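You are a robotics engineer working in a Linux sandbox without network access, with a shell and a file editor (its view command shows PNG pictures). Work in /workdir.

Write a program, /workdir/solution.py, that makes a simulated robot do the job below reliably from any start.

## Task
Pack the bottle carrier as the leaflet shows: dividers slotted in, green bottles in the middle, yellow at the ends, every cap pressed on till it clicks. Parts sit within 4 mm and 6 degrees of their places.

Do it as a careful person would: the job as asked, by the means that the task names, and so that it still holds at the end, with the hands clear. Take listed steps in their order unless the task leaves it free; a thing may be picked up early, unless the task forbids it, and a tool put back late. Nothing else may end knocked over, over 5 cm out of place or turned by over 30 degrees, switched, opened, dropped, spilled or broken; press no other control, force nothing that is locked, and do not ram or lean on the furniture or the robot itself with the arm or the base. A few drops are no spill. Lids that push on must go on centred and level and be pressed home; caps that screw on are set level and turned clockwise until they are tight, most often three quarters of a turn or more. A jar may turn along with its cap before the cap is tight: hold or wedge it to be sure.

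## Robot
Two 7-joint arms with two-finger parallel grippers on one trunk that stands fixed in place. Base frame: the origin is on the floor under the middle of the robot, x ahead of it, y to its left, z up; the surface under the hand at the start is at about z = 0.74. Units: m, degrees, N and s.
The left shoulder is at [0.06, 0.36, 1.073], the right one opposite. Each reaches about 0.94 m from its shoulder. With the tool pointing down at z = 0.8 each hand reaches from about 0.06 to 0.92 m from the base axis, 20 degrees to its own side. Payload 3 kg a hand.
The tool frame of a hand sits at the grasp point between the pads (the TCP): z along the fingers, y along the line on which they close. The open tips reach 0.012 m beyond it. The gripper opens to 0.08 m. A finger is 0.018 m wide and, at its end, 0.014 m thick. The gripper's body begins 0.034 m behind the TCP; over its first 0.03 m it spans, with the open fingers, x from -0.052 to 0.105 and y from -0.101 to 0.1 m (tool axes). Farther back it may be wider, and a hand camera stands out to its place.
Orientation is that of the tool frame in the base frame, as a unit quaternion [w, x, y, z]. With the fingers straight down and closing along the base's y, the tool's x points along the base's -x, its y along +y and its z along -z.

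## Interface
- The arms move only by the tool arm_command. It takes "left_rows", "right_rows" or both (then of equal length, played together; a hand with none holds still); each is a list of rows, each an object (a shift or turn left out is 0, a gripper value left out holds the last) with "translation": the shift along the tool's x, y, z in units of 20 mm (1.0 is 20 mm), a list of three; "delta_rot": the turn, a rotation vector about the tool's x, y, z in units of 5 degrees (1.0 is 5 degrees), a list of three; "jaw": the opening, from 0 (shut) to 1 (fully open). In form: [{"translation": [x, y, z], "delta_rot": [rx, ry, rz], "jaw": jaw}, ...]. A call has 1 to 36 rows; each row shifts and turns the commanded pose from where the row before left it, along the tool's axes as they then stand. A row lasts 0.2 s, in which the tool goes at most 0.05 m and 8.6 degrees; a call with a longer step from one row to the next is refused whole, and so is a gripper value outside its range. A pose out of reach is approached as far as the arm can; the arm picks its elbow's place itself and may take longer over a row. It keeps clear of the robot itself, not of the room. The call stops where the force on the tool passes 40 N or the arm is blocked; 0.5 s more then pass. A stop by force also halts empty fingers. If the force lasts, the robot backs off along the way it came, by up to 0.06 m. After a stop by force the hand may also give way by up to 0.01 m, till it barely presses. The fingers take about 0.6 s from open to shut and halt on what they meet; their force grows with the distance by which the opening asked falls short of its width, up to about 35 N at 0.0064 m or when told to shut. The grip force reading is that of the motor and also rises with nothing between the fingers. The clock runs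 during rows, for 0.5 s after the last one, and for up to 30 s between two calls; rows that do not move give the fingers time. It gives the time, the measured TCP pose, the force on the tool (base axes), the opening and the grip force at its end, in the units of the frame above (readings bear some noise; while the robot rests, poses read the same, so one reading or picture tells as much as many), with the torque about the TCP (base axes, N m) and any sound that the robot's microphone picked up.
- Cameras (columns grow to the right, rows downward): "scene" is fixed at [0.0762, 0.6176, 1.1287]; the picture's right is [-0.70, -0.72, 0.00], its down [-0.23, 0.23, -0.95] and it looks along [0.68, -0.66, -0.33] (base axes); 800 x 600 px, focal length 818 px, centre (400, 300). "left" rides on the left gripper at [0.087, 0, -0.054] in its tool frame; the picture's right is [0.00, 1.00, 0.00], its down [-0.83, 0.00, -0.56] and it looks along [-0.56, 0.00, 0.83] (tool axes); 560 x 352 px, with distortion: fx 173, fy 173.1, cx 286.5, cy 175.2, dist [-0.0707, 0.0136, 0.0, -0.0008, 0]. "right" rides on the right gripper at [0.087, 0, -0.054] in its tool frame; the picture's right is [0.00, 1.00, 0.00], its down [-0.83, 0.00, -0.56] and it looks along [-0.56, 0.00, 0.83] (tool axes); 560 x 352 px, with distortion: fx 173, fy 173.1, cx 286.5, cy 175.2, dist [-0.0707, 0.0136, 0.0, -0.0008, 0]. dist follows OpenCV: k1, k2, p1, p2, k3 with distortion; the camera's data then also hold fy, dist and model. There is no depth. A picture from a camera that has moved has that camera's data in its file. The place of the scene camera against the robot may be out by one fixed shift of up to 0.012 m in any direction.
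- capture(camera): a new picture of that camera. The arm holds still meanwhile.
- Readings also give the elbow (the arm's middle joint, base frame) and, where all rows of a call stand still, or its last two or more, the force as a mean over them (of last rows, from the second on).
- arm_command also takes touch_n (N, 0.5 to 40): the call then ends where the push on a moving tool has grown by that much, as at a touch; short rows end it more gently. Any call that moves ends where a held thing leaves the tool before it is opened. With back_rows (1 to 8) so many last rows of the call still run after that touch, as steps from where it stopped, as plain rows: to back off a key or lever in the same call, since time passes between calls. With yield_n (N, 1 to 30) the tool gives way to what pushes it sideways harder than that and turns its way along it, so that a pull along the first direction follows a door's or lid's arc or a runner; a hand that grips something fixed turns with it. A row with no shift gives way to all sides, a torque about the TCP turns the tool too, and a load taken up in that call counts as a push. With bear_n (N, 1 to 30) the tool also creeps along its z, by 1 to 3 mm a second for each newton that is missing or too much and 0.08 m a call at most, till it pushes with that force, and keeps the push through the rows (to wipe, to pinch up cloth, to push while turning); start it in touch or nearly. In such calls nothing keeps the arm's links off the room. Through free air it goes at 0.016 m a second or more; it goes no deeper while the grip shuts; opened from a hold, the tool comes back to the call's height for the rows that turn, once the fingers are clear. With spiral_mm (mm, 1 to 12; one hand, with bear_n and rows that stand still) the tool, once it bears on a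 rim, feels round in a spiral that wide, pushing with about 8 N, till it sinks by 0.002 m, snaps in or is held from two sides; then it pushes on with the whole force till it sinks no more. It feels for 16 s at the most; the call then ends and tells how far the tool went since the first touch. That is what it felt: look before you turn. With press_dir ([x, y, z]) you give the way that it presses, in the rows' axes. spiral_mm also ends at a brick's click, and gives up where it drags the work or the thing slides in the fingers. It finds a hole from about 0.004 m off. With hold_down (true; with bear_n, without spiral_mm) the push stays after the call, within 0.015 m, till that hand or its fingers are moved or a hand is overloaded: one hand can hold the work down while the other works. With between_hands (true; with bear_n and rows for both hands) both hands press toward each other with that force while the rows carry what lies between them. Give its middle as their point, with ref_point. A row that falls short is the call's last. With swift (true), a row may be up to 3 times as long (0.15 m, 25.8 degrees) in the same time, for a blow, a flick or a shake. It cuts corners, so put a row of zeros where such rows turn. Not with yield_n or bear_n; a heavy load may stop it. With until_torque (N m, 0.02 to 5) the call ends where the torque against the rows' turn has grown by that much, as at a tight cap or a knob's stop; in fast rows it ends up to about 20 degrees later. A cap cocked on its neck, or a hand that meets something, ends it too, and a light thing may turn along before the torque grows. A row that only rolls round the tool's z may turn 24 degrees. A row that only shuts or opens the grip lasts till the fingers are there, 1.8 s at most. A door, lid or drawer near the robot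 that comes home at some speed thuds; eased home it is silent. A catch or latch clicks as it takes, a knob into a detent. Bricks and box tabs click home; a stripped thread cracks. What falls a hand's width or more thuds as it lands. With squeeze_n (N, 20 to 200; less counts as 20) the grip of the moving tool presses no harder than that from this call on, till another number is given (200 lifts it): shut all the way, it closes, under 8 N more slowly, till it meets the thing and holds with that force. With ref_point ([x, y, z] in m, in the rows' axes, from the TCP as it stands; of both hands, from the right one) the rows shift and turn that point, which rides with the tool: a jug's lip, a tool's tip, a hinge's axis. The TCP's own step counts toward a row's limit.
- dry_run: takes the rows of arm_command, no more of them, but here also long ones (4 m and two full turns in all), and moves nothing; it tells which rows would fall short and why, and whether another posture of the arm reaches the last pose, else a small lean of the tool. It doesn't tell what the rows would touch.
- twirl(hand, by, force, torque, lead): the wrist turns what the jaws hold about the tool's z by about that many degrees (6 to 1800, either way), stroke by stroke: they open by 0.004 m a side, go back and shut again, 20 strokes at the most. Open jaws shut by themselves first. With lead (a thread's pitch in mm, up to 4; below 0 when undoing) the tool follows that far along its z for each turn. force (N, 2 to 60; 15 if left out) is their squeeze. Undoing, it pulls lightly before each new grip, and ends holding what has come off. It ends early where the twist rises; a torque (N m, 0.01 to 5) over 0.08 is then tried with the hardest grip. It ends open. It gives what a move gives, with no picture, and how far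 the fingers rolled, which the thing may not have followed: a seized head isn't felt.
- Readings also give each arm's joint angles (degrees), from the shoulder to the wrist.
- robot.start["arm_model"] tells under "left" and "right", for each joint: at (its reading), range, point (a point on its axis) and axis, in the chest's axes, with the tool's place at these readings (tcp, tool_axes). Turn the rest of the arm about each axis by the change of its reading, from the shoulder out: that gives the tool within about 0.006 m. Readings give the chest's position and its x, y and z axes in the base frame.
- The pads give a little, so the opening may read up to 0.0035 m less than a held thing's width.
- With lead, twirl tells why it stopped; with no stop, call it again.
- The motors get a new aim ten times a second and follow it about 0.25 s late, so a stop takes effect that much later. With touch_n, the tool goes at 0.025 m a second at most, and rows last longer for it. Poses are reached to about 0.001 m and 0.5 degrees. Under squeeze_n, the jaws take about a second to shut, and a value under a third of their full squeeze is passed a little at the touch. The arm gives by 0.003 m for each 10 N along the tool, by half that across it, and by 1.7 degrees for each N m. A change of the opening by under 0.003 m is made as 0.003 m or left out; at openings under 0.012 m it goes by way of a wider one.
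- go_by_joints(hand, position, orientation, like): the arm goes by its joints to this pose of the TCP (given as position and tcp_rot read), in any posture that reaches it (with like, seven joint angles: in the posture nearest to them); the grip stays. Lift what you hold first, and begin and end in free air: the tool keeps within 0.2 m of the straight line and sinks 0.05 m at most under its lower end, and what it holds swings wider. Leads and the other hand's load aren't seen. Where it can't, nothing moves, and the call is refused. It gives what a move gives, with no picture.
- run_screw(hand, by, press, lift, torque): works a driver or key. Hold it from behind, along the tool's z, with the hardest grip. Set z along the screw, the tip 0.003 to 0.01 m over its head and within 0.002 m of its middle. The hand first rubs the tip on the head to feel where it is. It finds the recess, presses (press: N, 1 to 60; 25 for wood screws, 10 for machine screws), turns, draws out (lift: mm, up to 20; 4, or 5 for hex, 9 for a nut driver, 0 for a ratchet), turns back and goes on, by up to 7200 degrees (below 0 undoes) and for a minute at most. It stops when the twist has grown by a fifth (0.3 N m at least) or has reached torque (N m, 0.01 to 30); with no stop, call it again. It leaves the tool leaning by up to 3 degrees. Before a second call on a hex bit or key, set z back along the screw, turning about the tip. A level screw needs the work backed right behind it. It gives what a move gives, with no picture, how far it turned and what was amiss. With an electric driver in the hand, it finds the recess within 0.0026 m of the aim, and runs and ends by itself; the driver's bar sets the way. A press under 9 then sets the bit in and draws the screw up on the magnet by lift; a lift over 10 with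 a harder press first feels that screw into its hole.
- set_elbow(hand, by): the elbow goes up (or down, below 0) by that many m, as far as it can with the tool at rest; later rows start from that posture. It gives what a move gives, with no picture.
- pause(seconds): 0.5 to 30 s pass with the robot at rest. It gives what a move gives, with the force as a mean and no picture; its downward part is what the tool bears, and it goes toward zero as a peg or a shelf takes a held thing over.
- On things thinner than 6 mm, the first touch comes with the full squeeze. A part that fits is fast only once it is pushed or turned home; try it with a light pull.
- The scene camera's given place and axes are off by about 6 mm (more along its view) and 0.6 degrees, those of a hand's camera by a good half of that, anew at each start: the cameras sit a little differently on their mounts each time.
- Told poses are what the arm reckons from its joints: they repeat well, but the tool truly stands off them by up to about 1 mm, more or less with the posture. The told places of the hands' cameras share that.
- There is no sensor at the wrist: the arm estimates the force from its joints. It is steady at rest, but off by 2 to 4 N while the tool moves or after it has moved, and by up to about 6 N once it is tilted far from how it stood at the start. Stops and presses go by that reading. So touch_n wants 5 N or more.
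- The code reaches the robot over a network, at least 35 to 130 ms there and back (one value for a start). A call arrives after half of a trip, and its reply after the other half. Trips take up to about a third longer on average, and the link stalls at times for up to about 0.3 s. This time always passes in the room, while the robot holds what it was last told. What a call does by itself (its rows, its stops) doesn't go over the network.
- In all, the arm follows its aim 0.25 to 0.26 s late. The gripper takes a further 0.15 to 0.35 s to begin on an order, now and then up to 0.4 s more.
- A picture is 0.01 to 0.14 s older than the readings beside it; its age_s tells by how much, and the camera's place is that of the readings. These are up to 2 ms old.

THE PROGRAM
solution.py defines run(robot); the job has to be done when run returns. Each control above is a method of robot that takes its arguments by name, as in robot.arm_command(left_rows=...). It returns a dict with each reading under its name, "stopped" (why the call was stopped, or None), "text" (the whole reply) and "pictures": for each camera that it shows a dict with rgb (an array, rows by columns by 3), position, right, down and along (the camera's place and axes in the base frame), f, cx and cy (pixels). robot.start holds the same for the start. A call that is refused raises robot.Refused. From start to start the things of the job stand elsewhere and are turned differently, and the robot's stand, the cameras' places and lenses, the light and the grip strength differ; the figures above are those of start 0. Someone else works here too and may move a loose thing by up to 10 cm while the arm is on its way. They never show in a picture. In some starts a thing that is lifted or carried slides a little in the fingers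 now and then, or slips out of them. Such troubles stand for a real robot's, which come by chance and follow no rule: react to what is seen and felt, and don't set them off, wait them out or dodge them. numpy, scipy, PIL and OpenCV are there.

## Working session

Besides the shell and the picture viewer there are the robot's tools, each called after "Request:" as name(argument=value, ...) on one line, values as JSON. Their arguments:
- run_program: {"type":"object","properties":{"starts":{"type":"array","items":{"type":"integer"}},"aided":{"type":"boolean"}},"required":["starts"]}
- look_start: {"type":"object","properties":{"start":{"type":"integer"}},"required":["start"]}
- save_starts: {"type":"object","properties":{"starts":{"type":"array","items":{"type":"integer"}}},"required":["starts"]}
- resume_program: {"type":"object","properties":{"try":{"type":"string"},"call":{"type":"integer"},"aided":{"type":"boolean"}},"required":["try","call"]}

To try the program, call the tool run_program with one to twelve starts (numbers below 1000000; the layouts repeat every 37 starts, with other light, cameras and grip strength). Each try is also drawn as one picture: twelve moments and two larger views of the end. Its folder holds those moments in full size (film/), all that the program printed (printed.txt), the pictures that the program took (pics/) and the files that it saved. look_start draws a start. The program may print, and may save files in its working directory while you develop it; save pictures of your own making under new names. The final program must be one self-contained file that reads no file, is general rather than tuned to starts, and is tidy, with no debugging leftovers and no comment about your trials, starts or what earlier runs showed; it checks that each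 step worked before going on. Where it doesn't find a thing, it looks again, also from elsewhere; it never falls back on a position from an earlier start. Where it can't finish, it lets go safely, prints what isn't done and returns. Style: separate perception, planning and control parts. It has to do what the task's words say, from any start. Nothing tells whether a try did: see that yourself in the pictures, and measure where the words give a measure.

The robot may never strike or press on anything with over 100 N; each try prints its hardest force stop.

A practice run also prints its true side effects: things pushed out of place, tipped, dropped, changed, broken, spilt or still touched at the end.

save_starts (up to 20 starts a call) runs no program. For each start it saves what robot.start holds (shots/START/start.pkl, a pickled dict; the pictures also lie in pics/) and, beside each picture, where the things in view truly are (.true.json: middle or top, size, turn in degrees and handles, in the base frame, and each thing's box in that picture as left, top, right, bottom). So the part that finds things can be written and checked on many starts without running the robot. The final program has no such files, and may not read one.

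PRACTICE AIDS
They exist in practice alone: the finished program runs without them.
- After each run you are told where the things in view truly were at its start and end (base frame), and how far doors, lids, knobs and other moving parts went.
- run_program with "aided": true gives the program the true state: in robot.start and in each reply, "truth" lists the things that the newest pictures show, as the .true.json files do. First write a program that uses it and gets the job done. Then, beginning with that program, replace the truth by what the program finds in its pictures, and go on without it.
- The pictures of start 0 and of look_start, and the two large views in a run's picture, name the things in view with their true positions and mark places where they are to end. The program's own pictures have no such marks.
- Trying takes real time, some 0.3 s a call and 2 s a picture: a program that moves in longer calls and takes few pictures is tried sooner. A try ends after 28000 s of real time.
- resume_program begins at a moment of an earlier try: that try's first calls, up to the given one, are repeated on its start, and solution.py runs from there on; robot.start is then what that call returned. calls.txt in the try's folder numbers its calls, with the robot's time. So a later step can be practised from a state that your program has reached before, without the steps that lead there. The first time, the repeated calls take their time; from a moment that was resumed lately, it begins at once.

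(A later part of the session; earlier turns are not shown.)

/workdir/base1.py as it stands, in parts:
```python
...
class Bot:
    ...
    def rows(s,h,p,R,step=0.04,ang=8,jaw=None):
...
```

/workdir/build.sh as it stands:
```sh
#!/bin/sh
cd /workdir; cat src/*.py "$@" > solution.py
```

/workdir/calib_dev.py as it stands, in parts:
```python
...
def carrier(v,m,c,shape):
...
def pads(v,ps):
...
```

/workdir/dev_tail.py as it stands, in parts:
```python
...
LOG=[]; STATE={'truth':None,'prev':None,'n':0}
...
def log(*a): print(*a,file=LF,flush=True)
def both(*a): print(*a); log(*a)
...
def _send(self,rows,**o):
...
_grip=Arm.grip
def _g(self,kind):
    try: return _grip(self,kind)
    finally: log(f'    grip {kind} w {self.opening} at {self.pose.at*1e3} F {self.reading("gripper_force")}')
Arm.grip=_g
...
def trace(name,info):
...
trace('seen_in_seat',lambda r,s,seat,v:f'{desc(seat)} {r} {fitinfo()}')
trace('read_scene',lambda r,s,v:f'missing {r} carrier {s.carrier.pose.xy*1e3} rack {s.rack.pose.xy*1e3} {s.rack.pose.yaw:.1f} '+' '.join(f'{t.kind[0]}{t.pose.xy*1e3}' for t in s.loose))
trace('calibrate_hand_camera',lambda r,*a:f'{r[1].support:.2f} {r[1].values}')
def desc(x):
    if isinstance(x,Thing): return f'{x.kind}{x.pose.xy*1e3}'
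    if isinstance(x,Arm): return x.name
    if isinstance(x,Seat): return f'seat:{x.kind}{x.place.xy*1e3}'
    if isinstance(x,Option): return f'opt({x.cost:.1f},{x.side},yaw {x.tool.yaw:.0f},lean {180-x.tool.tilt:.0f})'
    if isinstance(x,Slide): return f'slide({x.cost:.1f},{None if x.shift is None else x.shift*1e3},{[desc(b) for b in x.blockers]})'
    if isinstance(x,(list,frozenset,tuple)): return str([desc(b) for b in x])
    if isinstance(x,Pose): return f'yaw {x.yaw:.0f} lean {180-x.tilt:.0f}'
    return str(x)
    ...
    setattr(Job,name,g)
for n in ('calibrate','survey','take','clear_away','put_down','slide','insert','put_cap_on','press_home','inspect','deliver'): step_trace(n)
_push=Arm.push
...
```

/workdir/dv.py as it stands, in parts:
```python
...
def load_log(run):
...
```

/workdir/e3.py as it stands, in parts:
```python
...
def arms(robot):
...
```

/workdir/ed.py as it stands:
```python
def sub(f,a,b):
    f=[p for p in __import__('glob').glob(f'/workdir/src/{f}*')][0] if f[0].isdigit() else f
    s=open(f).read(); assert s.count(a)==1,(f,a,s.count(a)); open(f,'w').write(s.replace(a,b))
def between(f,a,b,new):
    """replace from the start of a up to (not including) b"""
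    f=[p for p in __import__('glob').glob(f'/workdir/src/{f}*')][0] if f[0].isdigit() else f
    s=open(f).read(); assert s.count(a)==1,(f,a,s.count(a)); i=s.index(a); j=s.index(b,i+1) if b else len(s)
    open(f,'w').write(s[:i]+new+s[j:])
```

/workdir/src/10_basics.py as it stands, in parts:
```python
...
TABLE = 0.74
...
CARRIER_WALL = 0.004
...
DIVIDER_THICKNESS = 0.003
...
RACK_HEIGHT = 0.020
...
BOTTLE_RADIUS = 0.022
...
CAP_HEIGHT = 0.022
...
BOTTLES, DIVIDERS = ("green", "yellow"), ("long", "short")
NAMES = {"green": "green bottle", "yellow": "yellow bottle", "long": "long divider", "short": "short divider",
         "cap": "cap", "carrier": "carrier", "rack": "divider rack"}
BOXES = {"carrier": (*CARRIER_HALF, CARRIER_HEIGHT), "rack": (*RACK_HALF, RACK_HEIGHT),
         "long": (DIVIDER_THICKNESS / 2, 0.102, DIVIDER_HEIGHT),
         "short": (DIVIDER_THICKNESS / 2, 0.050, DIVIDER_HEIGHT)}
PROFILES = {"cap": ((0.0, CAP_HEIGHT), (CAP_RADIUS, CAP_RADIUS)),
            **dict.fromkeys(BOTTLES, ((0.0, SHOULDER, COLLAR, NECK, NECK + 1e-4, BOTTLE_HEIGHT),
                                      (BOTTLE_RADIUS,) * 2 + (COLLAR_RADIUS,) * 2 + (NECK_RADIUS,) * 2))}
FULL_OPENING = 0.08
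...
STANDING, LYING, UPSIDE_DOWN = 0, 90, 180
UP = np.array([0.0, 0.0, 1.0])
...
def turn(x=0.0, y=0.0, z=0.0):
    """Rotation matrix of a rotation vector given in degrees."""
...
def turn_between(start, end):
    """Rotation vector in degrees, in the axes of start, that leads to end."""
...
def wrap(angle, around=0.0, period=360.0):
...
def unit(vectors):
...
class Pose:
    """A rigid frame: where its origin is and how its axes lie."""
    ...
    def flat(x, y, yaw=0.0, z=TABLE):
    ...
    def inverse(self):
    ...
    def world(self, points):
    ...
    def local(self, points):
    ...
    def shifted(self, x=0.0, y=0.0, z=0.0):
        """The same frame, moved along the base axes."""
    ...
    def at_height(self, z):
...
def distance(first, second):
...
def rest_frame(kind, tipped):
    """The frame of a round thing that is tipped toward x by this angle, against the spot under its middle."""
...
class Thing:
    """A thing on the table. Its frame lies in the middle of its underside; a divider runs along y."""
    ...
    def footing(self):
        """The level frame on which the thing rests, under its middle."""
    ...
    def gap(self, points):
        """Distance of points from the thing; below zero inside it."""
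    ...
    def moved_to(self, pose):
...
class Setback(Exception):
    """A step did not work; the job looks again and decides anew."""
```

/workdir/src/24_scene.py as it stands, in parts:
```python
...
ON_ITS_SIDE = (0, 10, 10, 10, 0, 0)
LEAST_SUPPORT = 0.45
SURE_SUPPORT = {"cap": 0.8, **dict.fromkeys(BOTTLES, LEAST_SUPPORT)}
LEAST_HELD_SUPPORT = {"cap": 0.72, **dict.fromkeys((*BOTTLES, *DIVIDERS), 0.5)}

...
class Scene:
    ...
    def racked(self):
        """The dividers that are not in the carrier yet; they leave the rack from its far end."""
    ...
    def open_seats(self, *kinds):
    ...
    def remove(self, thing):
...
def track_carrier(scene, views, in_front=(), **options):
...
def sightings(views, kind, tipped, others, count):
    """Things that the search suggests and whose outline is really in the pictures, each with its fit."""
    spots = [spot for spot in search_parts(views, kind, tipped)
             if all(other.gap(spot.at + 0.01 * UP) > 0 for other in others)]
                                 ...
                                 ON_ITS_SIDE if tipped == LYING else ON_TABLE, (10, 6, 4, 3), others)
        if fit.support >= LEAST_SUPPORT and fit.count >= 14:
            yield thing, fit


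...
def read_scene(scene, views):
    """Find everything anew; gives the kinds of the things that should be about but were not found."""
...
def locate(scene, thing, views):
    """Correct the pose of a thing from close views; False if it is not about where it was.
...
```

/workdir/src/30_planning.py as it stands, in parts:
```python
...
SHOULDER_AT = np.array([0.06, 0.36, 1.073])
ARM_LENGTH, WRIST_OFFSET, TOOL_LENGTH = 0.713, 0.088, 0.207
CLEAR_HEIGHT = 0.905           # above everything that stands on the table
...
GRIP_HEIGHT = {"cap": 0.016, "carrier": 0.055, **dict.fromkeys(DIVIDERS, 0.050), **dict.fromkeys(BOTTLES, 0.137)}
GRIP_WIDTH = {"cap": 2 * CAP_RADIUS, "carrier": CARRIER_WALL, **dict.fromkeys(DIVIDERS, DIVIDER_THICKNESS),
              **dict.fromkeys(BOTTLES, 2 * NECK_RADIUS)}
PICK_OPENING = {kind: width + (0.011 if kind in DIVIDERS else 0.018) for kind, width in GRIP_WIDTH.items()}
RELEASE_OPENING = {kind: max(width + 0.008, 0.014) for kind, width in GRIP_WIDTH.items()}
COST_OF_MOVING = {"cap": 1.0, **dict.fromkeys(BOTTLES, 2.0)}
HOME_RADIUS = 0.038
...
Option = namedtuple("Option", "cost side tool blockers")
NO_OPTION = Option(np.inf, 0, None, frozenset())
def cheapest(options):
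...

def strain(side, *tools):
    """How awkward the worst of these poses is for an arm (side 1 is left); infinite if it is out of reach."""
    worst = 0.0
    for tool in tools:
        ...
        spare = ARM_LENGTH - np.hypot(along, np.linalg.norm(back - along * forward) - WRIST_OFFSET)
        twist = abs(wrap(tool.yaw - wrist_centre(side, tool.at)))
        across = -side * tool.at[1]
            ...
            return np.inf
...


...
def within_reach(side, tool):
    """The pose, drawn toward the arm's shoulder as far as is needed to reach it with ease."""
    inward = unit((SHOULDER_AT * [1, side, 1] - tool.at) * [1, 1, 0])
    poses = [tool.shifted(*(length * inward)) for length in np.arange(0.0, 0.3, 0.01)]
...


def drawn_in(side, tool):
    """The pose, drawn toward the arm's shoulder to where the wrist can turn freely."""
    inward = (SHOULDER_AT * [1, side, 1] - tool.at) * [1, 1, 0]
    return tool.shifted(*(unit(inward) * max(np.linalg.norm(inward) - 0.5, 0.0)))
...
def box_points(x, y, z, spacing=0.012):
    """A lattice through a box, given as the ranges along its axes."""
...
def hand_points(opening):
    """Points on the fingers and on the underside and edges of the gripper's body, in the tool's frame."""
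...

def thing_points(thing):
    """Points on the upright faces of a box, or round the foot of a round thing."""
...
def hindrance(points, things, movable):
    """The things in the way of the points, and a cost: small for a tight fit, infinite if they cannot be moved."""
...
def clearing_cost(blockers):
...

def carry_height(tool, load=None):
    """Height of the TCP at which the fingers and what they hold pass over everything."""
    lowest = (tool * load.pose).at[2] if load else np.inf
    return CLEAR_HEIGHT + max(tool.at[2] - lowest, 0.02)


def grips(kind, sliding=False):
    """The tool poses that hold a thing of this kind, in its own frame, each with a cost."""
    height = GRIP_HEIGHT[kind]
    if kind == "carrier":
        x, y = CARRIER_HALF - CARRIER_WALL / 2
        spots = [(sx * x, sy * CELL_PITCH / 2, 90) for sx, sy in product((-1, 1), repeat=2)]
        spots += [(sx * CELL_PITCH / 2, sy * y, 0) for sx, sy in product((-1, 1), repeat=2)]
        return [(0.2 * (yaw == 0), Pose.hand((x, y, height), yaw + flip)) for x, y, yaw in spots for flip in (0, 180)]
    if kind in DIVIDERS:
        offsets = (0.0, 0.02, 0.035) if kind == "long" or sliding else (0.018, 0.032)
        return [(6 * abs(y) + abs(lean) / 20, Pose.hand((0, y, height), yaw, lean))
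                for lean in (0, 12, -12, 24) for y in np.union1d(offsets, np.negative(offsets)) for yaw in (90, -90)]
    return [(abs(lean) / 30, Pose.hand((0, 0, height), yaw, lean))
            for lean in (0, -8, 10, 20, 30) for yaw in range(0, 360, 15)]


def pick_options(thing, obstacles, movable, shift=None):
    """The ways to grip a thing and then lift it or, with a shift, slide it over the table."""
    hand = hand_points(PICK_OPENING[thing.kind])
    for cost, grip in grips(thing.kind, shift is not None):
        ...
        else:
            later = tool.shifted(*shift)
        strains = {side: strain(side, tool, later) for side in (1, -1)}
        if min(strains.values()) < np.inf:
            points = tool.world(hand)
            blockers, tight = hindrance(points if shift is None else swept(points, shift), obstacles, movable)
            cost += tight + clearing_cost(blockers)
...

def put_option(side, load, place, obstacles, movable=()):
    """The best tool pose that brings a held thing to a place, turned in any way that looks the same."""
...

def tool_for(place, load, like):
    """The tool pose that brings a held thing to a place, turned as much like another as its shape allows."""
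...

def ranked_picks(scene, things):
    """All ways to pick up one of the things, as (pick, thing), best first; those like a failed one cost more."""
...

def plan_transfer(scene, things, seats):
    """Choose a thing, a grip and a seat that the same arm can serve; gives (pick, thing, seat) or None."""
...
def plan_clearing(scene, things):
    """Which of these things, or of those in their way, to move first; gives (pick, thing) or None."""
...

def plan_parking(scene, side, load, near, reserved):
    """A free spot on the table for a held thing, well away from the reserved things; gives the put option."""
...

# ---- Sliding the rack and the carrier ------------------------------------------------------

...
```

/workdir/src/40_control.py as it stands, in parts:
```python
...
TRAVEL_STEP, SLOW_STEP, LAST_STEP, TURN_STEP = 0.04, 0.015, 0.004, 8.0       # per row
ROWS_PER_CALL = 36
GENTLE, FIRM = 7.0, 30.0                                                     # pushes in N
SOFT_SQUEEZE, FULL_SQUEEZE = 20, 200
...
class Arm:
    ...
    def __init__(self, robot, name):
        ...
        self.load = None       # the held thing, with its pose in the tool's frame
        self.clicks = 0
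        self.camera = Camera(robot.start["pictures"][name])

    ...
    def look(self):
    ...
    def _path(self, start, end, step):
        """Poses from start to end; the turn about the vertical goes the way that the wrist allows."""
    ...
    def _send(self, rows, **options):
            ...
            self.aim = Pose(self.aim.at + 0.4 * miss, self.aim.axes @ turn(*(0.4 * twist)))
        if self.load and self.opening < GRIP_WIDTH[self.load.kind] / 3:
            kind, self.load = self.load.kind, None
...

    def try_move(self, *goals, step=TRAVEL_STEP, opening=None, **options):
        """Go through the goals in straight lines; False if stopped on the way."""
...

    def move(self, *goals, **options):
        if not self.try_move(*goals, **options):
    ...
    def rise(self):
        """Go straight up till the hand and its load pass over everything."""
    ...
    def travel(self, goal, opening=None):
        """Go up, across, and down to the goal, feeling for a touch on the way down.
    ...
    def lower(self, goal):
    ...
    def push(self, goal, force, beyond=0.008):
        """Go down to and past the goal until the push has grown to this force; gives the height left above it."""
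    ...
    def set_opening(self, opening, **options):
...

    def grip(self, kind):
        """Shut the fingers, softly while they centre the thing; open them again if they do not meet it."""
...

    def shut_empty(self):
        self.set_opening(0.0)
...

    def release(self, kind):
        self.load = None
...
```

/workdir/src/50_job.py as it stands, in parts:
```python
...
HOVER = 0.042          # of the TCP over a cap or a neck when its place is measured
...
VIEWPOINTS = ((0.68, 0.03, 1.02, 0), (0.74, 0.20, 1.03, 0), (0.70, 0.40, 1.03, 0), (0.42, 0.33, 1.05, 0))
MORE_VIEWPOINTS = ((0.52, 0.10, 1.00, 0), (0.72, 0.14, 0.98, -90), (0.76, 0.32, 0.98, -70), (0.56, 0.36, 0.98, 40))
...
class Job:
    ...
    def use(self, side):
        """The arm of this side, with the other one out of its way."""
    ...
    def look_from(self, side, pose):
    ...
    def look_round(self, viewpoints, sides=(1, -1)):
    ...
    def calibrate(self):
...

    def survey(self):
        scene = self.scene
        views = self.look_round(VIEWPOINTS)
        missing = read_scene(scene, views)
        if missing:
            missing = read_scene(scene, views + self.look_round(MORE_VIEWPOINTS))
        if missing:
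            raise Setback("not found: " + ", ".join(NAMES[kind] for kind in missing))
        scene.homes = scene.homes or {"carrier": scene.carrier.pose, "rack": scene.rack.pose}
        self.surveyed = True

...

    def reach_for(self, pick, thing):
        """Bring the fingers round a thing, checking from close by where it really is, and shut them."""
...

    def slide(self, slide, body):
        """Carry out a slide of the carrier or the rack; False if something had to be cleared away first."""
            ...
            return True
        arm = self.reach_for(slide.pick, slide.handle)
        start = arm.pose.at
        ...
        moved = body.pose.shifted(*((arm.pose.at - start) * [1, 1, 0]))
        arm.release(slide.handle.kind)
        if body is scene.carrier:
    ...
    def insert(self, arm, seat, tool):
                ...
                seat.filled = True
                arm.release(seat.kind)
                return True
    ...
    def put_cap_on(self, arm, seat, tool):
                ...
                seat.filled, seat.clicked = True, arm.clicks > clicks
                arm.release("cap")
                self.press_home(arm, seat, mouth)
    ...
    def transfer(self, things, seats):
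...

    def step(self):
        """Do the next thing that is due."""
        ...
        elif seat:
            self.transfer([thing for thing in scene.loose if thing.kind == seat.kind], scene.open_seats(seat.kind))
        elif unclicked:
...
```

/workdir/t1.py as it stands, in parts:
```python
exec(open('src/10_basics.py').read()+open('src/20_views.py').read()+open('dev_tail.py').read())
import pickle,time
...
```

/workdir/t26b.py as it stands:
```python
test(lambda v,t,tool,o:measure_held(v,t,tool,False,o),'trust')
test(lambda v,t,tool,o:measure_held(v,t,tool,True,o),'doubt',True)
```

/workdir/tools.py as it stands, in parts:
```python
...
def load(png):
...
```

```bash
cd /workdir && python - <<'EOF'
from ed import *
sub('24','''LEAST_SUPPORT = 0.45
SURE_SUPPORT = {"cap": 0.8, **dict.fromkeys(BOTTLES, LEAST_SUPPORT)}
''','''LEAST_SUPPORT = {STANDING: 0.45, LYING: 0.66, UPSIDE_DOWN: 0.66}
SURE_SUPPORT = {"cap": 0.8, **dict.fromkeys(BOTTLES, LEAST_SUPPORT[STANDING])}
''')
sub('24','fit.support >= LEAST_SUPPORT and','fit.support >= LEAST_SUPPORT[tipped] and')

# ---- planning
between('30','''GRIP_WIDTH = {''','''COST_OF_MOVING''','''TIPPING_LEANS = {"cap": (45, -23), **dict.fromkeys(BOTTLES, (45,))}
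TIPPING_ANGLE = {"cap": 70, **dict.fromkeys(BOTTLES, 90)}      # a cap falls the rest of the way
''')
between('30','''def strain(''','''        twist = abs(wrap''','''def toward_shoulder(side, point):
    return SHOULDER_AT * [1, side, 1] - point


def wrist_at(side, tool):
    """Where the wrist's joints meet: behind the tool, and set off toward the shoulder."""
    forward = tool.axes[:, 2]
    behind = tool.at - TOOL_LENGTH * forward
    back = toward_shoulder(side, behind)
    return behind + WRIST_OFFSET * unit(back - (back @ forward) * forward)


def strain(side, *tools):
    """How awkward the worst of these poses is for an arm (side 1 is left); infinite if it is out of reach."""
    worst = 0.0
    for tool in tools:
        spare = ARM_LENGTH - np.linalg.norm(toward_shoulder(side, wrist_at(side, tool)))
''')
sub('30','''    inward = unit((SHOULDER_AT * [1, side, 1] - tool.at) * [1, 1, 0])''','''    inward = unit(toward_shoulder(side, tool.at) * [1, 1, 0])''')
sub('30','''    inward = (SHOULDER_AT * [1, side, 1] - tool.at) * [1, 1, 0]''','''    inward = toward_shoulder(side, tool.at) * [1, 1, 0]''')
sub('30','''def thing_points(thing):''','''def wrist_points(side, tool):
    """Points round the links behind the gripper, which come down low when the tool leans far."""
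    wrist = wrist_at(side, tool)
    centres = [*tool.world(np.outer((-0.11, -0.16, -0.21, -0.26), UP)),
               *(wrist + np.outer((0.0, 0.07, 0.14), unit(toward_shoulder(side, wrist))))]
    ball = 0.062 * unit(box_points((-1, 1), (-1, 1), (-1, 1), 0.5))
    return np.concatenate([centre + ball for centre in centres])


def thing_points(thing):''')
between('30','''def carry_height(''','''def grips(''','''def carry_height(tool, load=None):
    """Height of the TCP at which the hand and what it holds pass over everything."""
    below = 0.008 - (hand_points(FULL_OPENING) @ tool.axes[2]).min()
    if load:
        held = load.moved_to(tool * load.pose)
        below = max(below, tool.at[2] - held.footing.at[2])
    return CLEAR_HEIGHT + below


def grip_width(thing, tool):
    """How wide the thing is between the pads."""
    if thing.kind in BOXES:
        return CARRIER_WALL if thing.kind == "carrier" else DIVIDER_THICKNESS
    return round(2 * float(np.interp(thing.pose.local(tool.at)[2], *PROFILES[thing.kind])), 4)


def opening_to_pick(width):
    return width + (0.011 if width <= DIVIDER_THICKNESS else 0.018)


def opening_to_release(width):
    return max(width + 0.008, 0.014)


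''')
sub('30','''def grips(kind, sliding=False):
    """The tool poses that hold a thing of this kind, in its own frame, each with a cost."""
    height = GRIP_HEIGHT[kind]
''','''def grips(kind, tipped=STANDING, sliding=False):
    """The tool poses that hold a thing of this kind, against its footing, each with a cost."""
    height = BOTTLE_RADIUS if tipped and kind in BOTTLES else GRIP_HEIGHT[kind]
''')
sub('30','''            for lean in (0, -8, 10, 20, 30) for yaw in range(0, 360, 15)]''','''            for lean in (0, -8, 10, 20, 30) for yaw in range(0, 360, 180 if tipped == LYING else 15)]''')
between('30','''    hand = hand_points(PICK_OPENING[thing.kind])''','''        else:
            later = tool.shifted''','''    for cost, grip in grips(thing.kind, thing.tipped, shift is not None):
        tool = thing.footing * grip
        if shift is None:
            later = tool.at_height(carry_height(tool, thing.moved_to(tool.inverse() * thing.pose)))
''')
sub('30','''            points = tool.world(hand)
''','''            points = tool.world(hand_points(opening_to_pick(grip_width(thing, tool))))
''')
between('30','''def put_option(''','''def tool_for(''','''def put_options(side, load, place, obstacles, movable=()):
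    """The tool poses that bring a held thing to a place, turned about the vertical in any way that will do."""
    hand = hand_points(opening_to_release(grip_width(load, Pose(np.zeros(3)))))
    middle = Pose(load.moved_to(place).middle)
    for yaw in range(0, 360, 180 if load.kind in DIVIDERS else 15):
        tool = middle * Pose.flat(0, 0, yaw, 0) * middle.inverse() * place * load.pose.inverse()
        cost = strain(side, tool, tool.at_height(carry_height(tool, load)))
        if cost < np.inf:
            blockers, tight = hindrance(tool.world(hand), obstacles, movable)
            yield Option(cost + tight + clearing_cost(blockers), side, tool, blockers)


def put_option(side, load, place, obstacles, movable=()):
    return cheapest(put_options(side, load, place, obstacles, movable))


def as_gripped(tool, thing):
    """How a thing lies in the tool's frame once the jaws have centred it and turned it to the pads."""
    spin = wrap(tool.yaw + 90 * (thing.kind in DIVIDERS) - thing.pose.yaw, 0, 180)
    axes = turn(z=spin) @ thing.pose.axes
    pose = tool.inverse() * Pose(thing.middle - axes @ UP * thing.height / 2, axes)
    return thing.moved_to(Pose(pose.at * [1, 0, 1], pose.axes))


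''')
between('30','''def ranked_picks(''','''def plan_transfer(''','''def failures_like(scene, pick):
    return sum(failed.side == pick.side and distance(failed.tool, pick.tool) < 0.015
               and np.linalg.norm(turn_between(failed.tool.axes, pick.tool.axes)) < 25 for failed in scene.failed_picks)


def ranked_picks(scene, things):
    """All ways to pick up one of the things, as (pick, thing), best first; those like a failed one cost more."""
    picks = [(pick._replace(cost=pick.cost + 0.5 * failures_like(scene, pick)), thing) for thing in things
             for pick in pick_options(thing, scene.things(thing, scene.rack), scene.loose)]
    return sorted(picks, key=lambda pair: pair[0].cost)


''')
between('30','''def plan_parking(''','''# ---- Sliding the rack''','''def plan_parking(scene, side, tool, load, reserved):
    """A free spot for a held thing, well away from the reserved things; for a fallen one, with room to stand it up."""
    home, held = scene.carrier.moved_to(scene.homes["carrier"]), load.moved_to(tool * load.pose)
    spots = box_points((0.33, 0.66), home.pose.at[1] + np.array([-0.36, 0.36]), (TABLE + 0.01,) * 2, 0.02)
    reach = held.radius if held.tipped else BOTTLE_RADIUS
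    room = np.min([*(thing.gap(spots) - 0.11 for thing in (home, scene.carrier, scene.rack, *reserved)),
                   *(thing.gap(spots) - reach - 0.038 for thing in scene.loose)], axis=0)
    costs = np.linalg.norm(spots[:, :2] - tool.xy, axis=1) + 20 * np.maximum(-room, 0)
    best = NO_OPTION
    for spot in spots[np.argsort(costs)[:450:3] if held.tipped else np.argsort(costs)[:150]]:
        place = Pose.flat(*spot[:2]) * rest_frame(load.kind, held.tipped)
        puts = [put for put in put_options(side, load, place, scene.things()) if put.cost < 0.6]
        if held.tipped:
            puts = [put._replace(cost=min(plan_tipping(scene, load.moved_to(put.tool * load.pose)).cost, 99))
                    for put in puts[::1 if held.tipped == LYING else 24]]
        best = cheapest([best, *puts])
        if best.cost < 0.6:
            break
    return best


# ---- Standing up what has fallen over --------------------------------------------------------

def tipping_path(thing, tool, steps):
    """Tool poses that tip a gripped thing up over its rim, which stays on the table; the tool leans the other way."""
    axis = -np.sign(tool.axes[2, 0]) * tool.axes[:, 1]
    rim = Pose(thing.footing.at + np.cross(axis, UP) * (thing.height / 2 if thing.tipped == LYING else thing.half_width))
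    return [Pose(rim.at + 0.0015 * UP, turn(*(angle * axis))) * rim.inverse() * tool
            for angle in np.linspace(0, TIPPING_ANGLE[thing.kind], steps + 1)]


def tipping_grips(thing):
    """Far leaning tool poses that hold a fallen thing near the end that is to come up."""
    lying = thing.tipped == LYING
    at = (lying * (GRIP_HEIGHT[thing.kind] - thing.height / 2), 0, max(thing.half_width, 0.0185))
    return [thing.footing * Pose.hand(at, yaw, lean) for lean in TIPPING_LEANS[thing.kind]
            for yaw in ([180 * (lean < 0)] if lying else range(0, 360, 30))]


def plan_tipping(scene, thing):
    """The best grip with which a fallen thing can be tipped up where it lies."""
    options = []
    for tool, side in product(tipping_grips(thing), (1, -1)):
        path = tipping_path(thing, tool, 4)
        cost = strain(side, *path, *(pose.at_height(carry_height(pose)) for pose in path[::4]))
        if cost == np.inf:
            continue
        wrist = np.concatenate([wrist_points(side, pose) for pose in path])
        if wrist[:, 2].min() > TABLE + 0.025:
            hand = [pose.world(hand_points(opening_to_pick(grip_width(thing, tool)))) for pose in path]
            upright = thing_points(thing.moved_to(path[-1] * tool.inverse() * thing.pose))
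            blockers, tight = hindrance(np.concatenate([wrist, upright, *hand]), scene.things(thing), scene.loose)
            pick = Option(cost + tight + clearing_cost(blockers), side, tool, blockers)
            options.append(pick._replace(cost=pick.cost + 2 * failures_like(scene, pick)))
    return cheapest(options)


''')

# ---- control
sub('40','''        self.clicks = 0
''','''        self.width = 0.0       # of what the fingers were last shut on
        self.clicks = 0
''')
sub('40','''        if self.load and self.opening < GRIP_WIDTH[self.load.kind] / 3:''','''        if self.load and (self.opening < self.width / 3 or "left the tool" in self.reply["text"]):''')
between('40','''    def try_move(self''','''    def move(self''','''    def _rows(self, poses):
        return [{"translation": (start.local(end.at) / 0.02).tolist(),
                 "delta_rot": (turn_between(start.axes, end.axes) / 5).tolist()}
                for start, end in zip([self.aim, *poses], poses)]

    def can_reach(self, *goals):
        return "short" not in self.robot.dry_run(**{f"{self.name}_rows": self._rows(goals)})["text"]

    def try_move(self, *goals, step=TRAVEL_STEP, opening=None, **options):
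        """Go through the goals in straight lines; False if stopped on the way."""
        poses = []
        for goal in goals:
            poses += self._path(poses[-1] if poses else self.aim, goal, step)
        for first in range(0, len(poses), ROWS_PER_CALL):
            stretch = poses[first:first + ROWS_PER_CALL]
            rows, self.aim = self._rows(stretch), stretch[-1]
            if opening is not None:
                rows[0]["jaw"] = opening / FULL_OPENING
            if not self._send(rows, **options):
                return False
        return True

''')
between('40','''    def grip(self''','''    def shut_empty(self''','''    def grip(self, thing):
        """Shut the fingers, softly while they centre the thing; open them again if they do not meet it."""
        self.width = grip_width(thing, self.pose)
        self.set_opening(0.0, squeeze_n=SOFT_SQUEEZE)
        if not (self.set_opening(0.0, squeeze_n=FULL_SQUEEZE) and -0.002 < self.opening - self.width < 0.007):
            self.set_opening(opening_to_pick(self.width))
            raise Setback(f"the {self.name} hand did not get hold of the {NAMES[thing.kind]}")

''')
between('40','''    def release(self''',None,'''    def release(self):
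        self.load = None
        self.set_opening(opening_to_release(self.width))
        self.rise()

    def let_down(self):
        """Lower the load where it is until something bears it, and let go."""
        self.try_move(self.aim.at_height(TABLE), step=SLOW_STEP, touch_n=GENTLE)
        self.release()
''')

# ---- job
between('50','''    def survey(self):''','''        scene.homes = scene.homes or''','''    def survey(self):
        """Find everything anew. The work goes on without a part that stays unseen, for as long as it can."""
        scene = self.scene
        views = self.look_round(VIEWPOINTS)
        missing = read_scene(scene, views)
        if missing:
            missing = read_scene(scene, views + self.look_round(MORE_VIEWPOINTS))
        if {"carrier", "rack"} & set(missing):
            raise Setback("not found: " + ", ".join(NAMES[kind] for kind in missing))
''')
between('50','''    def reach_for(self''','''    def slide(self''','''    def come_over(self, pick, thing):
        """Bring the open fingers over a thing and check from close by where it is; gives the corrected pick."""
        scene, arm = self.scene, self.use(pick.side)
        grip = thing.pose.inverse() * pick.tool
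        scene.failed_picks.append(pick)
        views = []
        if thing.kind in DIVIDERS:
            views.append(self.look_from(arm.side, Pose.hand(thing.pose.at, wrap(thing.pose.yaw, 0, 180))
                                        .at_height(CLEAR_HEIGHT + 0.02)))
        arm.travel(pick.tool.at_height(carry_height(pick.tool)), opening_to_pick(grip_width(thing, pick.tool)))
        views.append(arm.look())
        found = track_carrier(scene, views) if thing is scene.carrier else locate(scene, thing, views)
        if found and thing.kind == "cap":
            arm.lower((thing.pose * grip).at_height(TABLE + CAP_HEIGHT + HOVER))
            found = locate(scene, thing, [arm.look()])
        if not found:
            raise Setback(f"the {NAMES[thing.kind]} is not where it was")
        return pick._replace(tool=thing.pose * grip)

    def get_hold(self, pick, thing):
        arm = self.arms[pick.side]
        arm.lower(pick.tool)
        arm.grip(thing)
        self.scene.failed_picks.pop()
        return arm

    def take(self, pick, thing):
        arm = self.get_hold(self.come_over(pick, thing), thing)
        arm.load = as_gripped(arm.pose, thing)
        self.scene.remove(thing)
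        arm.rise()
        return arm

    def put_down(self, arm, reserved=()):
        """Put the load on a free spot of the table, or a divider back into the rack."""
        scene, kind = self.scene, arm.load.kind
        if kind in DIVIDERS:
            put = put_option(arm.side, arm.load, scene.racked[-1].pose, scene.loose)
        else:
            put = plan_parking(scene, arm.side, arm.pose, arm.load, reserved)
        if put.tool is None:
            raise Setback(f"there is no free spot for the {NAMES[kind]}")
        self.use(arm.side).travel(put.tool.shifted(z=RACK_HEIGHT))
        if arm.push(put.tool, GENTLE) > 0.012:
            raise Setback(f"something is in the way of the {NAMES[kind]}")
        thing = arm.load.moved_to(put.tool * arm.load.pose)
        arm.release()
        if kind not in DIVIDERS:
            scene.loose.append(thing)
            if not locate(scene, thing, [arm.look()]):
                raise Setback(f"the {NAMES[kind]} is not where it was put")

    def clear_away(self, things, reserved=()):
        """Move one of these things, or one that is in their way, to a free spot."""
        plan = plan_clearing(self.scene, things)
        if plan is None:
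            raise Setback("a part cannot be gripped where it is")
        pick, thing = plan
        self.second_try = None
        self.put_down(self.take(pick, thing), [*reserved, *things, thing])

    def stand_up(self, thing):
        """Tip a fallen thing up, after making room or bringing it to a better spot if need be."""
        pick = plan_tipping(self.scene, thing)
        if pick.cost > 3:
            return self.clear_away([thing])
        if pick.blockers:
            return self.clear_away(pick.blockers, [thing])
        arm, pick = self.arms[pick.side], self.come_over(pick, thing)
        path = tipping_path(thing, pick.tool, 18)
        if not arm.can_reach(*path):
            raise Setback(f"the {arm.name} arm cannot tip the {NAMES[thing.kind]} up")
        self.get_hold(pick, thing)
        if arm.try_move(*path, touch_n=2 * GENTLE) and thing.kind in BOTTLES:
            arm.push(path[-1], GENTLE)
        self.surveyed = False
        arm.release()

''')
sub('50','''        arm = self.reach_for(slide.pick, slide.handle)''','''        arm = self.get_hold(self.come_over(slide.pick, slide.handle), slide.handle)''')
sub('50','arm.release(slide.handle.kind)','arm.release()')
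sub('50','arm.release(seat.kind)','arm.release()')
sub('50','arm.release("cap")','arm.release()')
sub('50','''    def step(self):''','''    def part_step(self, kind):
        """The bottles or caps that stand go in first; those that have fallen over are stood up after them."""
        things = [thing for thing in self.scene.loose if thing.kind == kind]
        standing = [thing for thing in things if not thing.tipped]
        if not things:
            raise Setback(f"not found: {NAMES[kind]}")
        if standing:
            self.transfer(standing, self.scene.open_seats(kind))
        else:
            self.stand_up(things[0])

    def step(self):''')
sub('50','''            self.transfer([thing for thing in scene.loose if thing.kind == seat.kind], scene.open_seats(seat.kind))''','''            self.part_step(seat.kind)''')
sub('dev_tail.py','''def _g(self,kind):
    try: return _grip(self,kind)
    finally: log(f'    grip {kind} w''','''def _g(self,kind):
    try: return _grip(self,kind)
    finally: log(f'    grip {kind.kind} w''')
sub('dev_tail.py',"'inspect','deliver'):","'inspect','deliver','stand_up'):")
sub('dev_tail.py',"return f'{x.kind}{x.pose.xy*1e3}'","return f'{x.kind}{x.footing.xy*1e3}'+(f'<{x.tipped} yaw {x.pose.yaw:.0f}>' if x.tipped else '')")
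sub('dev_tail.py',"' '.join(f'{t.kind[0]}{t.pose.xy*1e3}' for t in s.loose)","' '.join(desc(t) for t in s.loose)")
sub('dev_tail.py',"trace('calibrate_hand_camera'","trace('plan_parking',lambda r,*a:desc(r) if r.tool else None)\ntrace('calibrate_hand_camera'")
EOF
grep -n "rest_frame(" src/*.py; grep -n "GRIP_WIDTH\|PICK_OPENING\|RELEASE_OPENING\|reach_for" src/*.py dev_tail.py; ls t2*.py; sed -n 1,40p t26.py
```

```text
src/10_basics.py:141:def rest_frame(kind, tipped):
src/10_basics.py:179:        return self.pose * rest_frame(self.kind, self.tipped).inverse() if self.tipped else self.pose
src/22_search.py:84:    body, bottle = colour_map(views, colour, BOTTLE_RADIUS), Thing(colour, rest_frame(colour, LYING))
src/24_scene.py:122:        thing = Thing(kind, spot * Pose.flat(0, 0, yaw, 0) * rest_frame(kind, tipped))
src/30_planning.py:287:        place = Pose.flat(*spot[:2]) * rest_frame(load.kind, held.tipped)
t2.py
t20.py
t21.py
t22.py
t23.py
t24.py
t25.py
t26.py
t26b.py
from dv import *
import sys
kind=sys.argv[1]
rng=np.random.default_rng(1)
cases=[]
for run in ['019_start0','019_start3','019_start5','019_start7']+[f'020_start{k}' for k in (1,4,6,8,9,10,11,12,13,14,15)]:
    V=load_log(run)
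    for i,v in enumerate(V[1:],1):
        a=V[i-1] if kind=='div' else v
        if not a.load or not v.truth: continue
        if kind=='div' and not(a.load.kind in DIVIDERS and not v.load and v.hand!=a.hand): continue
        if kind=='cap' and (a.load.kind!='cap' or a.tool.at[2]>0.95): continue
        if kind=='bottle' and a.load.kind not in BOTTLES: continue
        h=a.load.moved_to(a.tool*a.load.pose); T=v.truth
        x=min(T,key=lambda x:np.linalg.norm(x['centre']-h.middle))
        if np.linalg.norm(x['centre']-h.middle)>0.03 or x['tilt']>1: continue
        true=h.moved_to(Pose(np.array(x['centre'])-UP*h.height/2,turn(z=h.pose.yaw)))
        loose=[Thing('green',Pose(np.array(x['centre'])-UP*0.0695)) for x in T[4:12]] if kind=='div' else []
        cases.append((run,i,v,a.tool,true,loose))
print(len(cases))
def slipped(true,tool,slide,sink,angle):
    along,about=(np.array([0,1,0]),np.array([1,0,0])) if true.kind in DIVIDERS else (np.array([1,0,0]),np.array([0,1,0]))
    grip=true.pose.local(tool.at); axes=turn(*(angle*about))
    return true.moved_to(true.pose*Pose(grip-axes@grip+1e-3*(slide*along-sink*UP),axes))
def test(fn,name,verbose=False):
    for label,gen in (('none',lambda:(rng.normal(0,0.8),0,0)),('small',lambda:(rng.normal(0,2),-abs(rng.normal(0,2)),rng.choice([-1,1])*rng.uniform(3,6))),('big',lambda:(rng.uniform(-1,1)*(20 if kind=='div' else 5),-rng.uniform(0,7),rng.uniform(-12,12)))):
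        R=[]; none=0; t0=time.time()
        for run,i,v,tool,true,loose in cases:
            p=fn(v,slipped(true,tool,*gen()),tool,loose)
            if p is None: none+=1; continue
            g=true.moved_to(p); e=true.pose.local(g.pose.at)*1e3; R.append((*e,g.pose.tilt))
            if verbose and (R[-1][3]>2.5 or np.linalg.norm(e)>4): print('    ',label,run,i,np.array(R[-1]))
        R=np.array(R); print(name,label,'none',none,'rms',np.sqrt((R**2).mean(0)),'tilt>2.5:',(R[:,3]>2.5).sum(),'pos>3:',(np.linalg.norm(R[:,:3],axis=1)>3).sum(),f'{(time.time()-t0)/len(cases):.2f}s',flush=True)
exec(open('t26b.py').read())
```

```bash
cd /workdir && python - <<'EOF'
from ed import *
sub('50','''        if arm.try_move(*path, touch_n=2 * GENTLE) and thing.kind in BOTTLES:
            arm.push(path[-1], GENTLE)
''','''        if not arm.try_move(*path, touch_n=2 * GENTLE):
            reached = np.argmin([np.linalg.norm(pose.at - arm.pose.at) for pose in path])
            arm.try_move(*path[reached::-1])
        elif thing.kind in BOTTLES:
            arm.push(path[-1], GENTLE)
''')
sub('30','''        puts = [put for put in put_options(side, load, place, scene.things()) if put.cost < 0.6]
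        if held.tipped:
            puts = [put._replace(cost=min(plan_tipping(scene, load.moved_to(put.tool * load.pose)).cost, 99))
                    for put in puts[::1 if held.tipped == LYING else 24]]
''','''        puts = [put for put in put_options(side, load, place, scene.things()) if put.cost < 0.6]
        if held.tipped:
            puts = [put._replace(cost=min(plan_tipping(scene, load.moved_to(put.tool * load.pose)).cost, 99))
                    for put in (puts if held.tipped == LYING else puts[:1])]
''')
EOF
cat > e9.py <<'EOF'
def run(robot):
    job=Job(robot); S=job.scene
    rng=np.random.default_rng(int(robot.start['left_position'][0]*1e4))
    def tilts(): return [(x['name'][-3:],np.array(x['centre'][:2])*1e3,x['tilt']) for x in STATE['truth'] if x['tilt']>5]
    try:
        job.calibrate(); job.survey()
        for kind in ('cap','cap','cap',rng.choice(BOTTLES)):
            picks=[p for p in ranked_picks(S,[t for t in S.loose if t.kind==kind and (kind!='cap' or t.pose.at[1]>0)]) if not p[0].blockers]
            pick,thing=picks[rng.integers(min(len(picks),30))]
            arm=job.take(pick,thing)
            for k in range(100):
                at=np.array([*thing.pose.xy+rng.normal(0,0.03,2),0.83 if kind=='cap' else 0.885])
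                tool=Pose.hand(at,rng.uniform(-180,180),48)
                if strain(arm.side,tool,tool.at_height(1.0))<0.5 and hindrance(np.concatenate([tool.world(hand_points(0.04)),wrist_points(arm.side,tool),tool.world([[0,0,z] for z in (0.05,0.1,0.14) if kind!='cap'] or [[0,0,0]])]),S.things(),())[1]<0.3: break
            arm.travel(tool); arm.release()
        job.surveyed=False
        for n in range(30):
            try:
                holder=next((a for a in job.arms.values() if a.load),None)
                if holder: job.put_down(holder)
                elif not job.surveyed:
                    job.survey(); both('truth',tilts(),'seen',[desc(t) for t in S.loose if t.tipped],len(S.loose))
                else:
                    fallen=[t for t in S.loose if t.tipped]
                    if not fallen: break
                    job.stand_up(fallen[0])
            except Setback as e: job.surveyed=False
    except Exception: both(traceback.format_exc())
    finally:
        both('calls',STATE['n'],'looks',len(LOG)); pickle.dump(LOG,open('log.pkl','wb'))
EOF
./build.sh dev_tail.py e9.py; cat > t33.py <<'EOF'
from dv import *
S=Scene(); V=load_log('027_start18')[52:60]
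for s in S.seats[:5]: s.filled=True
print(read_scene(S,V)); S.homes={'carrier':S.carrier.pose}
th=[t for t in S.loose if t.tipped][0]
t=time.time(); print(plan_tipping(S,th),time.time()-t)
pick,thing=plan_clearing(S,[th]); print(pick,thing.kind,thing.tipped,time.time()-t)
pick=ranked_picks(S,[th])[0][0]; load=as_gripped(pick.tool,th); S.remove(th); print(pick.cost,[(b.kind,b.pose.xy) for b in pick.blockers],grip_width(th,pick.tool))
put=plan_parking(S,pick.side,pick.tool,load,[th]); print(put,time.time()-t)
g=load.moved_to(put.tool*load.pose); p=plan_tipping(S,g); print(g.footing.at,g.pose.yaw,p.side,p.cost)
for q in tipping_path(g,p.tool,4): print(q.at*1e3,q.yaw,180-q.tilt,(q*p.tool.inverse()*g.pose).at*1e3,(q*p.tool.inverse()*g.pose).tilt,(q.world(hand_points(0.04))[:,2].min()-TABLE)*1e3)
for tp in (90,180):
    c=Thing('cap',Pose.flat(0.5,0.25,80)*rest_frame('cap',tp))
    for tool in tipping_grips(c)[::12 if tp==180 else 1]:
        for q in tipping_path(c,tool,2): print(tp,q.at*1e3,round(q.yaw),round(180-q.tilt),round((q*tool.inverse()*c.pose).tilt),'hand low',round((q.world(hand_points(0.047))[:,2].min()-TABLE)*1e3,1))
EOF
python t33.py
```

```text
[]
Option(cost=inf, side=0, tool=None, blockers=frozenset()) 0.0011379718780517578
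Option(cost=np.float64(0.3691640019835069), side=-1, tool=Pose(at=array([ 0.81, -0.15,  0.88]), axes=array([[-0.96, -0.26,  0.13],
       [-0.26,  0.97,  0.04],
       [-0.14,  0.  , -0.99]])), blockers=frozenset()) green 0 0.049297332763671875
4.0131938814105705 [('yellow', array([ 0.84, -0.26])), ('green', array([ 0.81, -0.15]))] 0.044
Option(cost=np.float64(0.4073457431552764), side=-1, tool=Pose(at=array([ 0.52, -0.23,  0.76]), axes=array([[ 0.71, -0.71,  0.  ],
       [-0.71, -0.71, -0.  ],
       [-0.  ,  0.  , -1.  ]])), blockers=frozenset()) 0.12821507453918457
[ 0.52 -0.23  0.74] 135.0 -1 0.4073457431552764
[ 476.39 -179.74  763.5 ] 135.0 45.0 [ 573.26 -276.62  763.5 ] 90.0 8.650757595082492
[ 489.72 -193.07  814.25] 135.0 22.49999999999997 [ 579.21 -282.57  761.83] 67.5 59.72227466784452
[ 515.76 -219.12  853.93] 135.0 8.537736562175269e-07 [ 584.26 -287.62  757.06] 45.0 101.92997820866101
[ 550.56 -253.92  876.49] 135.0 22.50000000000003 [ 587.63 -290.99  749.92] 22.499999999999968 121.95982618465695
[ 588.82 -292.17  878.5 ] 135.0 45.00000000000003 [ 588.82 -292.17  741.5 ] 0.0 88.29541853575518
90 [500.87 254.92 760.  ] 80 45 90 hand low 5.2
90 [498.52 241.62 765.83] 80 10 55 hand low 12.5
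90 [496.02 227.44 762.86] 80 25 20 hand low 8.2
90 [500.87 254.92 760.  ] -100 23 90 hand low 5.4
90 [498.52 241.62 765.83] -100 12 55 hand low 12.2
90 [496.02 227.44 762.86] -100 47 20 hand low 8.0
180 [500. 250. 760.] 80 45 180 hand low 5.2
180 [497.7  236.97 764.97] 80 10 145 hand low 11.6
180 [495.32 223.48 761.45] 80 25 110 hand low 6.8
180 [500. 250. 760.] 80 23 180 hand low 5.4
180 [502.3  263.03 764.97] 80 12 145 hand low 11.4
180 [504.68 276.52 761.45] 80 47 110 hand low 6.6
```

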